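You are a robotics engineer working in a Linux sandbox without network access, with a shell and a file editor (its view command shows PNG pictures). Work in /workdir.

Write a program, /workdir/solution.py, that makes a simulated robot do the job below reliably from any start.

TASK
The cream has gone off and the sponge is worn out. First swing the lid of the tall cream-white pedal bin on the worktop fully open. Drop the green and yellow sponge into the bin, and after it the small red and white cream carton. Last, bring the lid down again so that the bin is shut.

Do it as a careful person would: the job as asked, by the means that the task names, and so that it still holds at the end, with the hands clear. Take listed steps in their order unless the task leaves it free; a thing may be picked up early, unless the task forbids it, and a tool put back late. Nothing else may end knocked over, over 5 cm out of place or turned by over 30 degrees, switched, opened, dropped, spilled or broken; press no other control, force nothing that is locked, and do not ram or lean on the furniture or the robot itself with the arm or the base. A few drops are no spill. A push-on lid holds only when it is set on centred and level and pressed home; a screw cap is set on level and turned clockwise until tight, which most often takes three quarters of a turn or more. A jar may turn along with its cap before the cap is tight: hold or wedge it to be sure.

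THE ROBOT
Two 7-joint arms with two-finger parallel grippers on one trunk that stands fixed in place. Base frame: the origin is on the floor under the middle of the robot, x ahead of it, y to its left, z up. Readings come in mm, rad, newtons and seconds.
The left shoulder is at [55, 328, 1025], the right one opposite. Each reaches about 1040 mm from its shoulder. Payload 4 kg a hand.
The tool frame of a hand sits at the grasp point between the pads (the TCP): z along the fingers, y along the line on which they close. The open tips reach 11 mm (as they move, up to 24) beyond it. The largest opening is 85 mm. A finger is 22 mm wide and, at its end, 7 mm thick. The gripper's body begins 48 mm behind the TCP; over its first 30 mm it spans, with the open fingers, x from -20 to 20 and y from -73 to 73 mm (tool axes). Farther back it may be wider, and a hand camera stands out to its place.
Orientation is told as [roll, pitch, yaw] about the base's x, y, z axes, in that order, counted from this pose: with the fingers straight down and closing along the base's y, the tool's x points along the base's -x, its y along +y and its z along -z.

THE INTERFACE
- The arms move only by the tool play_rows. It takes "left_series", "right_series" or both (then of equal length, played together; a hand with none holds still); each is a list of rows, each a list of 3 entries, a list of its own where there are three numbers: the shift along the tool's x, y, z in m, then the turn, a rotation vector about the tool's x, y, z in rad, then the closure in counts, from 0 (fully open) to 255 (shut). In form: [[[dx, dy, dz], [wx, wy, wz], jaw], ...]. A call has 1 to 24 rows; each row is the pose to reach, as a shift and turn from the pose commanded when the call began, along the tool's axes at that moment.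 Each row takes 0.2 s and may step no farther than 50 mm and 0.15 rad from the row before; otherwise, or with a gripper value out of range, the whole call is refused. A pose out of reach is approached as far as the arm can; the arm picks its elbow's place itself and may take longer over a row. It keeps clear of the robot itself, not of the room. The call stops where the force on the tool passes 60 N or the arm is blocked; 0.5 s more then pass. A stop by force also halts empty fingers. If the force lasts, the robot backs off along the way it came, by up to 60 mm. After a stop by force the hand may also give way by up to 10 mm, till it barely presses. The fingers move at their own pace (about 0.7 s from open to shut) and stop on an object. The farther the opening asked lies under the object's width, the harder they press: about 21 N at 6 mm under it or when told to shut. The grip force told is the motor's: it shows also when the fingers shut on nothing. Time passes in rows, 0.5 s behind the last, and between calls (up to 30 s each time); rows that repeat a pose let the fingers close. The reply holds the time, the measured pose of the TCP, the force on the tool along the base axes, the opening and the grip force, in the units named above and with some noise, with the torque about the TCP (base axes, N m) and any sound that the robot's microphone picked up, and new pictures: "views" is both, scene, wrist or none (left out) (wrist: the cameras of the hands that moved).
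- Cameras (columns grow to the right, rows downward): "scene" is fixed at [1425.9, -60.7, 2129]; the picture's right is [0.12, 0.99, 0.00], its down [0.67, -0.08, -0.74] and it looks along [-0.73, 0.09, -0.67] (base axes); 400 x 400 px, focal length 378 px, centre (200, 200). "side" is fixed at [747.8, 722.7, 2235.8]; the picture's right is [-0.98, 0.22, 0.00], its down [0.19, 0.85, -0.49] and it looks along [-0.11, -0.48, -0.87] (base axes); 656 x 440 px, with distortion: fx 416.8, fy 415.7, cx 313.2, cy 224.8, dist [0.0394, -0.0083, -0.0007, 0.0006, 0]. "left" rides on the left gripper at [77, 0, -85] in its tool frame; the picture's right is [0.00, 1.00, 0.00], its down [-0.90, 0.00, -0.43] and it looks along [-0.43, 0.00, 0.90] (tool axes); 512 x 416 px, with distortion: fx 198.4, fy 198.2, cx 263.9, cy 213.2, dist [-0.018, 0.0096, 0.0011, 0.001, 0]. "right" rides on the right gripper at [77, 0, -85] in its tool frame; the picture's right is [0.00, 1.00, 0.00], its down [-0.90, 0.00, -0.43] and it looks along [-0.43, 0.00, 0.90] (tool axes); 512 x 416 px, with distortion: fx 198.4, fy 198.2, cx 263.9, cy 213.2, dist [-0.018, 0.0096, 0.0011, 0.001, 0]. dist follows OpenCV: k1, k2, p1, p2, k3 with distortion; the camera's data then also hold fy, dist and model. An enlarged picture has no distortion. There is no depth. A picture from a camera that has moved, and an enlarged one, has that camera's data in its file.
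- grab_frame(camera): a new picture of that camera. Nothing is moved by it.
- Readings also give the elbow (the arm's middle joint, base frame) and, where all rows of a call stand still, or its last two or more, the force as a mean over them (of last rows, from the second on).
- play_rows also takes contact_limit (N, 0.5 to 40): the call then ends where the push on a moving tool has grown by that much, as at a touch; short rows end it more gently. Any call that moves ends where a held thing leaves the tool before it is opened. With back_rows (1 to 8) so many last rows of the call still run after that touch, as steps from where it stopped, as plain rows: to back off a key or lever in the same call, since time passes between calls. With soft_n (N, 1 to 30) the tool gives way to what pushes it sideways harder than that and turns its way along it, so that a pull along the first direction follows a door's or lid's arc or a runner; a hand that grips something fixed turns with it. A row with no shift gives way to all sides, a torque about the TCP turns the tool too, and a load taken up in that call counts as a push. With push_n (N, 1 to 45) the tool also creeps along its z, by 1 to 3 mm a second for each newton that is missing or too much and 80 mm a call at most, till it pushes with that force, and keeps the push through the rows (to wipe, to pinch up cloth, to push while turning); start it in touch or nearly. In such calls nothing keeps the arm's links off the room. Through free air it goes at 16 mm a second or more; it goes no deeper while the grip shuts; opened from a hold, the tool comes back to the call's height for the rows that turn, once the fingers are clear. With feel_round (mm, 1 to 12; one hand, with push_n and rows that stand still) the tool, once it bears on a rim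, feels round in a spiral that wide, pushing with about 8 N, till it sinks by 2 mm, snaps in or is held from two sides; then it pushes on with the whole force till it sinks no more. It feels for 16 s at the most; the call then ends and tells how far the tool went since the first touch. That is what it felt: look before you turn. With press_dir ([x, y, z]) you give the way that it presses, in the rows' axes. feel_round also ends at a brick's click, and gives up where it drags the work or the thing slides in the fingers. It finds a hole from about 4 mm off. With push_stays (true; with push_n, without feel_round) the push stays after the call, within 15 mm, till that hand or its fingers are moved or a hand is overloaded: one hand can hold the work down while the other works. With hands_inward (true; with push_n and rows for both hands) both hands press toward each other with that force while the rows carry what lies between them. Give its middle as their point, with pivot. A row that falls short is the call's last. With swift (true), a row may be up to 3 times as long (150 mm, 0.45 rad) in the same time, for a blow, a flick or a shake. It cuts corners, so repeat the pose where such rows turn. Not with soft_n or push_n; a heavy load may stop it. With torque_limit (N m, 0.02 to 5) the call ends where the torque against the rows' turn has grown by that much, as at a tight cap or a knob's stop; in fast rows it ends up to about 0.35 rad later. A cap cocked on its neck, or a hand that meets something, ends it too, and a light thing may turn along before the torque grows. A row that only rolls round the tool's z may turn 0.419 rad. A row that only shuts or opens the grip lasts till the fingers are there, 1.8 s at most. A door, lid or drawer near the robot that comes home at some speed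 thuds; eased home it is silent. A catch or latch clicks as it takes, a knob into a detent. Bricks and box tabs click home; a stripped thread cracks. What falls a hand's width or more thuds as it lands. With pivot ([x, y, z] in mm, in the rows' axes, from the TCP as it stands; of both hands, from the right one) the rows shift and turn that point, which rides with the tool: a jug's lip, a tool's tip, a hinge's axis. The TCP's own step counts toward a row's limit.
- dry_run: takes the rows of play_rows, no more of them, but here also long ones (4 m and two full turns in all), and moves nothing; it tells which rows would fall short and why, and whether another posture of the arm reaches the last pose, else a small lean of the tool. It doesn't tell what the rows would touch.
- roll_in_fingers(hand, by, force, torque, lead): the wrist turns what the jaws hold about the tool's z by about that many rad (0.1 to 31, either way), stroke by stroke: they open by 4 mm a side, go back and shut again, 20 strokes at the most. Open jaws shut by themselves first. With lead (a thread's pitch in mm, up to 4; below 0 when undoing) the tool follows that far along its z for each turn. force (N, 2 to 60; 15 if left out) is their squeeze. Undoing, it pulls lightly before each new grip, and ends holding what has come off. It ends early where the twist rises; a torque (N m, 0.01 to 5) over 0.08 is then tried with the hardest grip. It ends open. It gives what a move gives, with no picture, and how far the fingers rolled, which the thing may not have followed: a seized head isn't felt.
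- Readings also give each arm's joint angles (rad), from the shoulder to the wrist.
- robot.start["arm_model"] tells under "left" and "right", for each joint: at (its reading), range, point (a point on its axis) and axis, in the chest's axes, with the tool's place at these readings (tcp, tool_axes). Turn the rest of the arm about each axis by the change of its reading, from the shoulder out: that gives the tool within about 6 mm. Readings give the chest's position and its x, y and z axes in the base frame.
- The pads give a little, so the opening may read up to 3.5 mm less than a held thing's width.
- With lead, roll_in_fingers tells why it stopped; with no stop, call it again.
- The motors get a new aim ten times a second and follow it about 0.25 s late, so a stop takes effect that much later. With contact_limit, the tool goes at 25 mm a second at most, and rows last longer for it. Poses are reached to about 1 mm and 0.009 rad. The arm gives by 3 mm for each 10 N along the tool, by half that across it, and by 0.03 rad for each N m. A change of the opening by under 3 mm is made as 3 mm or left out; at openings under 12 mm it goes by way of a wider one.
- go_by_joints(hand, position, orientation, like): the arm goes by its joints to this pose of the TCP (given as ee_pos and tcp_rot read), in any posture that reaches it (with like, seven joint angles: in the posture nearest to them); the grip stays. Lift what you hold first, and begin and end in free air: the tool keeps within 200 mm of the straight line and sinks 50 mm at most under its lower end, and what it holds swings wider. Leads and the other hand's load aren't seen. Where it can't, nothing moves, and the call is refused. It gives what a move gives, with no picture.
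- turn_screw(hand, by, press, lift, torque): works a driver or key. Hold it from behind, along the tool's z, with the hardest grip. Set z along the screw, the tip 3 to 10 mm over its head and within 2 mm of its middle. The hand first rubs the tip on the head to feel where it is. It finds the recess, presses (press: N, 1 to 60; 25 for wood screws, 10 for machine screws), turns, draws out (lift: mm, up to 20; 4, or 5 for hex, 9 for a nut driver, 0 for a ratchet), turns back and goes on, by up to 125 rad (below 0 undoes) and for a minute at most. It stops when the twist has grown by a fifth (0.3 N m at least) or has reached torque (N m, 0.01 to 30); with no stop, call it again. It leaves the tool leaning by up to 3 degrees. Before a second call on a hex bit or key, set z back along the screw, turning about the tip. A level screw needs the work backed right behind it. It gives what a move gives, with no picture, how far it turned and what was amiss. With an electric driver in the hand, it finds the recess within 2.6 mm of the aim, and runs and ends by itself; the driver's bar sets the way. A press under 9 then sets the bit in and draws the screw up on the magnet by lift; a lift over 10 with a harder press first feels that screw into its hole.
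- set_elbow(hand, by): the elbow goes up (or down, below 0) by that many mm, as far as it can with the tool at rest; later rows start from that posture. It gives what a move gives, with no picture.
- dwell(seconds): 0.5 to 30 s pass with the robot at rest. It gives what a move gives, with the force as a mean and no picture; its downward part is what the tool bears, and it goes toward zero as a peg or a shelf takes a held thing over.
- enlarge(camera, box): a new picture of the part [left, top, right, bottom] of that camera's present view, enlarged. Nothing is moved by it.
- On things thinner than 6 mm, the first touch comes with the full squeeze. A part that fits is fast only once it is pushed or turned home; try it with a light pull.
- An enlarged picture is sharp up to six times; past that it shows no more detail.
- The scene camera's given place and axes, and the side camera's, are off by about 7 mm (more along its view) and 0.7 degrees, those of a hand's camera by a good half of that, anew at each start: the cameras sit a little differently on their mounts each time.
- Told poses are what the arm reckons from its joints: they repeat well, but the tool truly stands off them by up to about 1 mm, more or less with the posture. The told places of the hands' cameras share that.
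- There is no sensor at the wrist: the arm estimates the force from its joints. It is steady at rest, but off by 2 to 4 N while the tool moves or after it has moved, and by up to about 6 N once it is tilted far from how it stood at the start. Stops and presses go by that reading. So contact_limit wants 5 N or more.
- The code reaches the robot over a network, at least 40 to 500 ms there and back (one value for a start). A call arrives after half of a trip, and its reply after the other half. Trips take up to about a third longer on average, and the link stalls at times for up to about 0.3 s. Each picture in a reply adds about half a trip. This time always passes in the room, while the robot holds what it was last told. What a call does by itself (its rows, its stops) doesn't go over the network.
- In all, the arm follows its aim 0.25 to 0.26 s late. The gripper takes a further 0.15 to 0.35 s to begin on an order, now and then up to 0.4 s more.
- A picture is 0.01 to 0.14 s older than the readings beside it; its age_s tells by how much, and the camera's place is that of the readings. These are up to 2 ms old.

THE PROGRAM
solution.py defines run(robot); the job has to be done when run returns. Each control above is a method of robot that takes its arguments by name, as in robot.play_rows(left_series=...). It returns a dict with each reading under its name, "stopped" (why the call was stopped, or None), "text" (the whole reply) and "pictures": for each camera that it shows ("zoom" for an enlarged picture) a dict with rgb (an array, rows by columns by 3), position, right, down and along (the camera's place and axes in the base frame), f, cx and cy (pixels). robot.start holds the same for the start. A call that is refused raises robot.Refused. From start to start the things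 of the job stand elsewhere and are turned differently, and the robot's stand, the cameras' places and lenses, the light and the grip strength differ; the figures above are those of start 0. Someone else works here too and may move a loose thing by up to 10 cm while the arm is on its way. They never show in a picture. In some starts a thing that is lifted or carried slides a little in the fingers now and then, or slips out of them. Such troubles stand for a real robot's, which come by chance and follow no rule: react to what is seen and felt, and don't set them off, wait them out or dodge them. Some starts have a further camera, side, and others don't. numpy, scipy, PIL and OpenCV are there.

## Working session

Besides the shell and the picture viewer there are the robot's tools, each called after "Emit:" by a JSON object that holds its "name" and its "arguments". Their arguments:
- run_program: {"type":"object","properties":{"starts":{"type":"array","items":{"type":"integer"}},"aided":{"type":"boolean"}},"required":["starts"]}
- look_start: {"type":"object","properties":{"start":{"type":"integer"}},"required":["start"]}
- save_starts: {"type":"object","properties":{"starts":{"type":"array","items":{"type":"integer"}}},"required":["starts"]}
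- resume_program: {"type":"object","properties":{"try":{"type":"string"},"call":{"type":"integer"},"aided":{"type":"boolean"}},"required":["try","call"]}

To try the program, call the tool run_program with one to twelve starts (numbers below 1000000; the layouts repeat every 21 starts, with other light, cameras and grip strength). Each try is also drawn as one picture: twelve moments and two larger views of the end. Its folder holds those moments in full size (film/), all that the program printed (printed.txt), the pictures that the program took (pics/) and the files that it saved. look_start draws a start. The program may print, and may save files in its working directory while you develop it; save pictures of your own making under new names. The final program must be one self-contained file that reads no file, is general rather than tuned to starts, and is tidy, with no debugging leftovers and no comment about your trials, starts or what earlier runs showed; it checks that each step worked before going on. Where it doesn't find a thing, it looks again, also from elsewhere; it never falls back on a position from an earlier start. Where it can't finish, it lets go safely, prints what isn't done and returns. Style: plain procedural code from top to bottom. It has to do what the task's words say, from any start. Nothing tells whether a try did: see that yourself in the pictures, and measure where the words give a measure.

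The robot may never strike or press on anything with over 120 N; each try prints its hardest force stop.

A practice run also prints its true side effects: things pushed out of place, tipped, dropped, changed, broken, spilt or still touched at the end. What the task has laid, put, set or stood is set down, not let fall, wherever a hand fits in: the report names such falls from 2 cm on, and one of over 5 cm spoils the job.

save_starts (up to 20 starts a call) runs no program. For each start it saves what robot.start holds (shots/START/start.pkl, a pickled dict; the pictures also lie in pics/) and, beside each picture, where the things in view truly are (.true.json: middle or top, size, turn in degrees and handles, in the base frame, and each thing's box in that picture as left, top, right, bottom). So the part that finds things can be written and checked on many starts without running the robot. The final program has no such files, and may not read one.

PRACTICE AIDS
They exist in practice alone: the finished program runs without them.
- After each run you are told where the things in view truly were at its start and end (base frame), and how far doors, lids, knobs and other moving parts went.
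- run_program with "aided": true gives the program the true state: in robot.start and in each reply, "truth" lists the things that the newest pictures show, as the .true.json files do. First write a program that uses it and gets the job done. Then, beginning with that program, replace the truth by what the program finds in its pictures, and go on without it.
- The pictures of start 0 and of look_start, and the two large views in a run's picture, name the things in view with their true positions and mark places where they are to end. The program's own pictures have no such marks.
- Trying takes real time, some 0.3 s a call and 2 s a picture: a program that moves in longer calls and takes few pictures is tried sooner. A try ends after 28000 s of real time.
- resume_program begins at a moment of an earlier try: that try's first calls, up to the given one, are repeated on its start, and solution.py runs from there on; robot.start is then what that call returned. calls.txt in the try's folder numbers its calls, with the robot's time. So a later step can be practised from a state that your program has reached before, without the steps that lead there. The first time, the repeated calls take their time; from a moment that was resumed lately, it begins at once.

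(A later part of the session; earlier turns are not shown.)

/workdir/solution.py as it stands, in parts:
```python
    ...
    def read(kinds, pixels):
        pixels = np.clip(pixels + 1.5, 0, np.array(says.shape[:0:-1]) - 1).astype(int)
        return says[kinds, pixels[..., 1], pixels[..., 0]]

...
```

View /tmp/a.png

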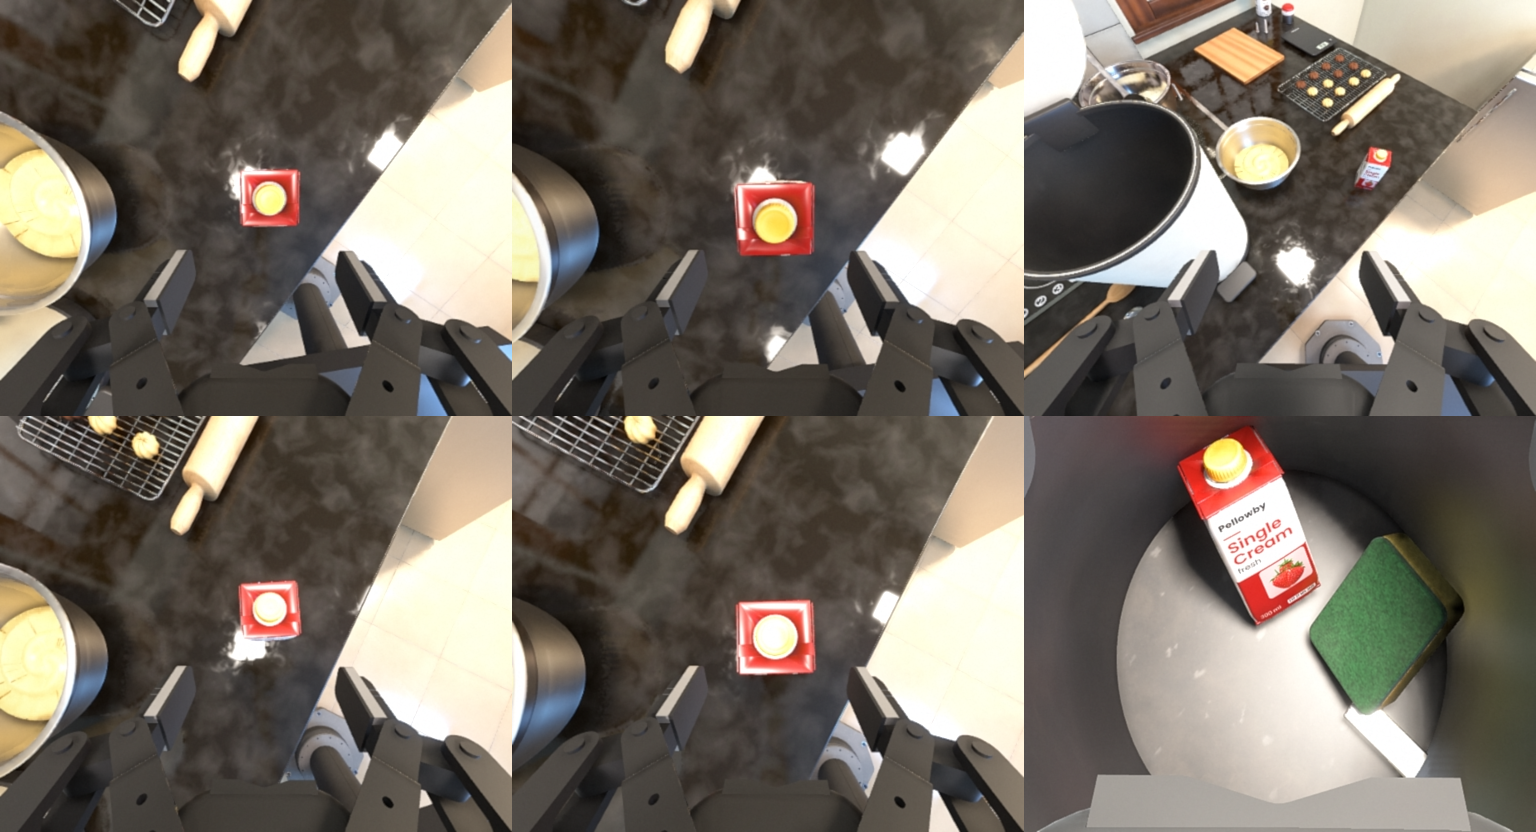

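```bash
cd /workdir && cmp solution.py runs/031_start200/solution.py && cmp solution.py runs/030_start180/solution.py && echo same; grep -nE "^import|^from|print\(|[^_]open\(|DEBUG|truth" solution.py; grep -nE "#" solution.py | grep -v -- "-----" | cut -c1-140; python3 - <<'E'
import ast,re
s=open('/workdir/solution.py').read(); t=ast.parse(s)
names=[n.name for n in t.body if isinstance(n,ast.FunctionDef)]+[x.id for n in t.body if isinstance(n,ast.Assign) for x in n.targets if isinstance(x,ast.Name)]
print('unused:',[n for n in names if len(re.findall(r'\b'+n+r'\b',s))<2])
E
```

```text
same
6:import itertools
8:import cv2
9:import numpy as np
10:from scipy.ndimage import map_coordinates
11:from scipy.spatial.transform import Rotation
1544:    print("Not done: " + ", ".join(steps[done:]) + "." if steps[done:] else "The job is done.")
18:OVER_CLUTTER = WORKTOP + 125  # only the bin stands much higher than this
19:ROOMY = 55.0  # clearance wanted for moves by the joints
20:LIFT = 85.0  # straight up with a gripped thing, which clears the pedal
25:HINGE_OFFSET = 125.0  # behind the bin's axis
27:TAB_REACH = 147.0  # from the middle of the lid
29:FORK_PLAY = np.radians(1.8)  # by which the lid lags behind the fingers that lift it
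32:TIP_REACH = 23.0  # of nearly shut fingers, beyond the TCP
33:CAMERA_PLACE = np.array([77.0, 0.0, -85.0])  # in the tool frame
34:FIXED_MOUNT_ERROR = [4.5, 4.5, 8, 0.008, 0.008, 0.008]  # shift and turn, in the camera's axes
37:ARM = {}  # kinematic model of each arm
38:NOW = {}  # latest readings
39:JAW = {}  # closure last ordered for each hand
40:MOUNT = {}  # correction found for each camera's mount
41:WORLD = {}  # the bin's place, how far off that may be, and the lid's angle
317:    trees = [[[q] for q in firsts], [[q] for q in lasts]]  # each entry: the way from a root
858:         rings([(124.5, BIN_RIM - 9), (124.5, BIN_RIM)])]  # dark foot, body, dark band
1069:# A thing's model holds its size, points on its skin with their normals and kinds of surface,
1070:# the colours to seek it by (keys), weights on the logarithms of red, green and blue that tell it
1071:# from grey (tints), the likeness that a close look must show (sure), the share of its width that
1072:# the fingers are told to close to (squeeze) and its turn on each face it may rest on.
1074:GREEN, YELLOW, RED, LABEL = range(4)  # kinds of surface
1075:TRUST = np.array([1, 0.8, 1.5, 0.3])  # how telling each kind is
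1095:    glare = 0.5 * pale * ramp(bright, 0.85, 0.95)  # may hide yellow or red
1096:    sky = 0.5 * near(190, 20) * ramp(rich, 0.15, 0.3) * ramp(bright, 0.2, 0.3)  # may hide green
1373:            WORLD["bin"] = before  # the fingers found the tab by it
unused: []
```

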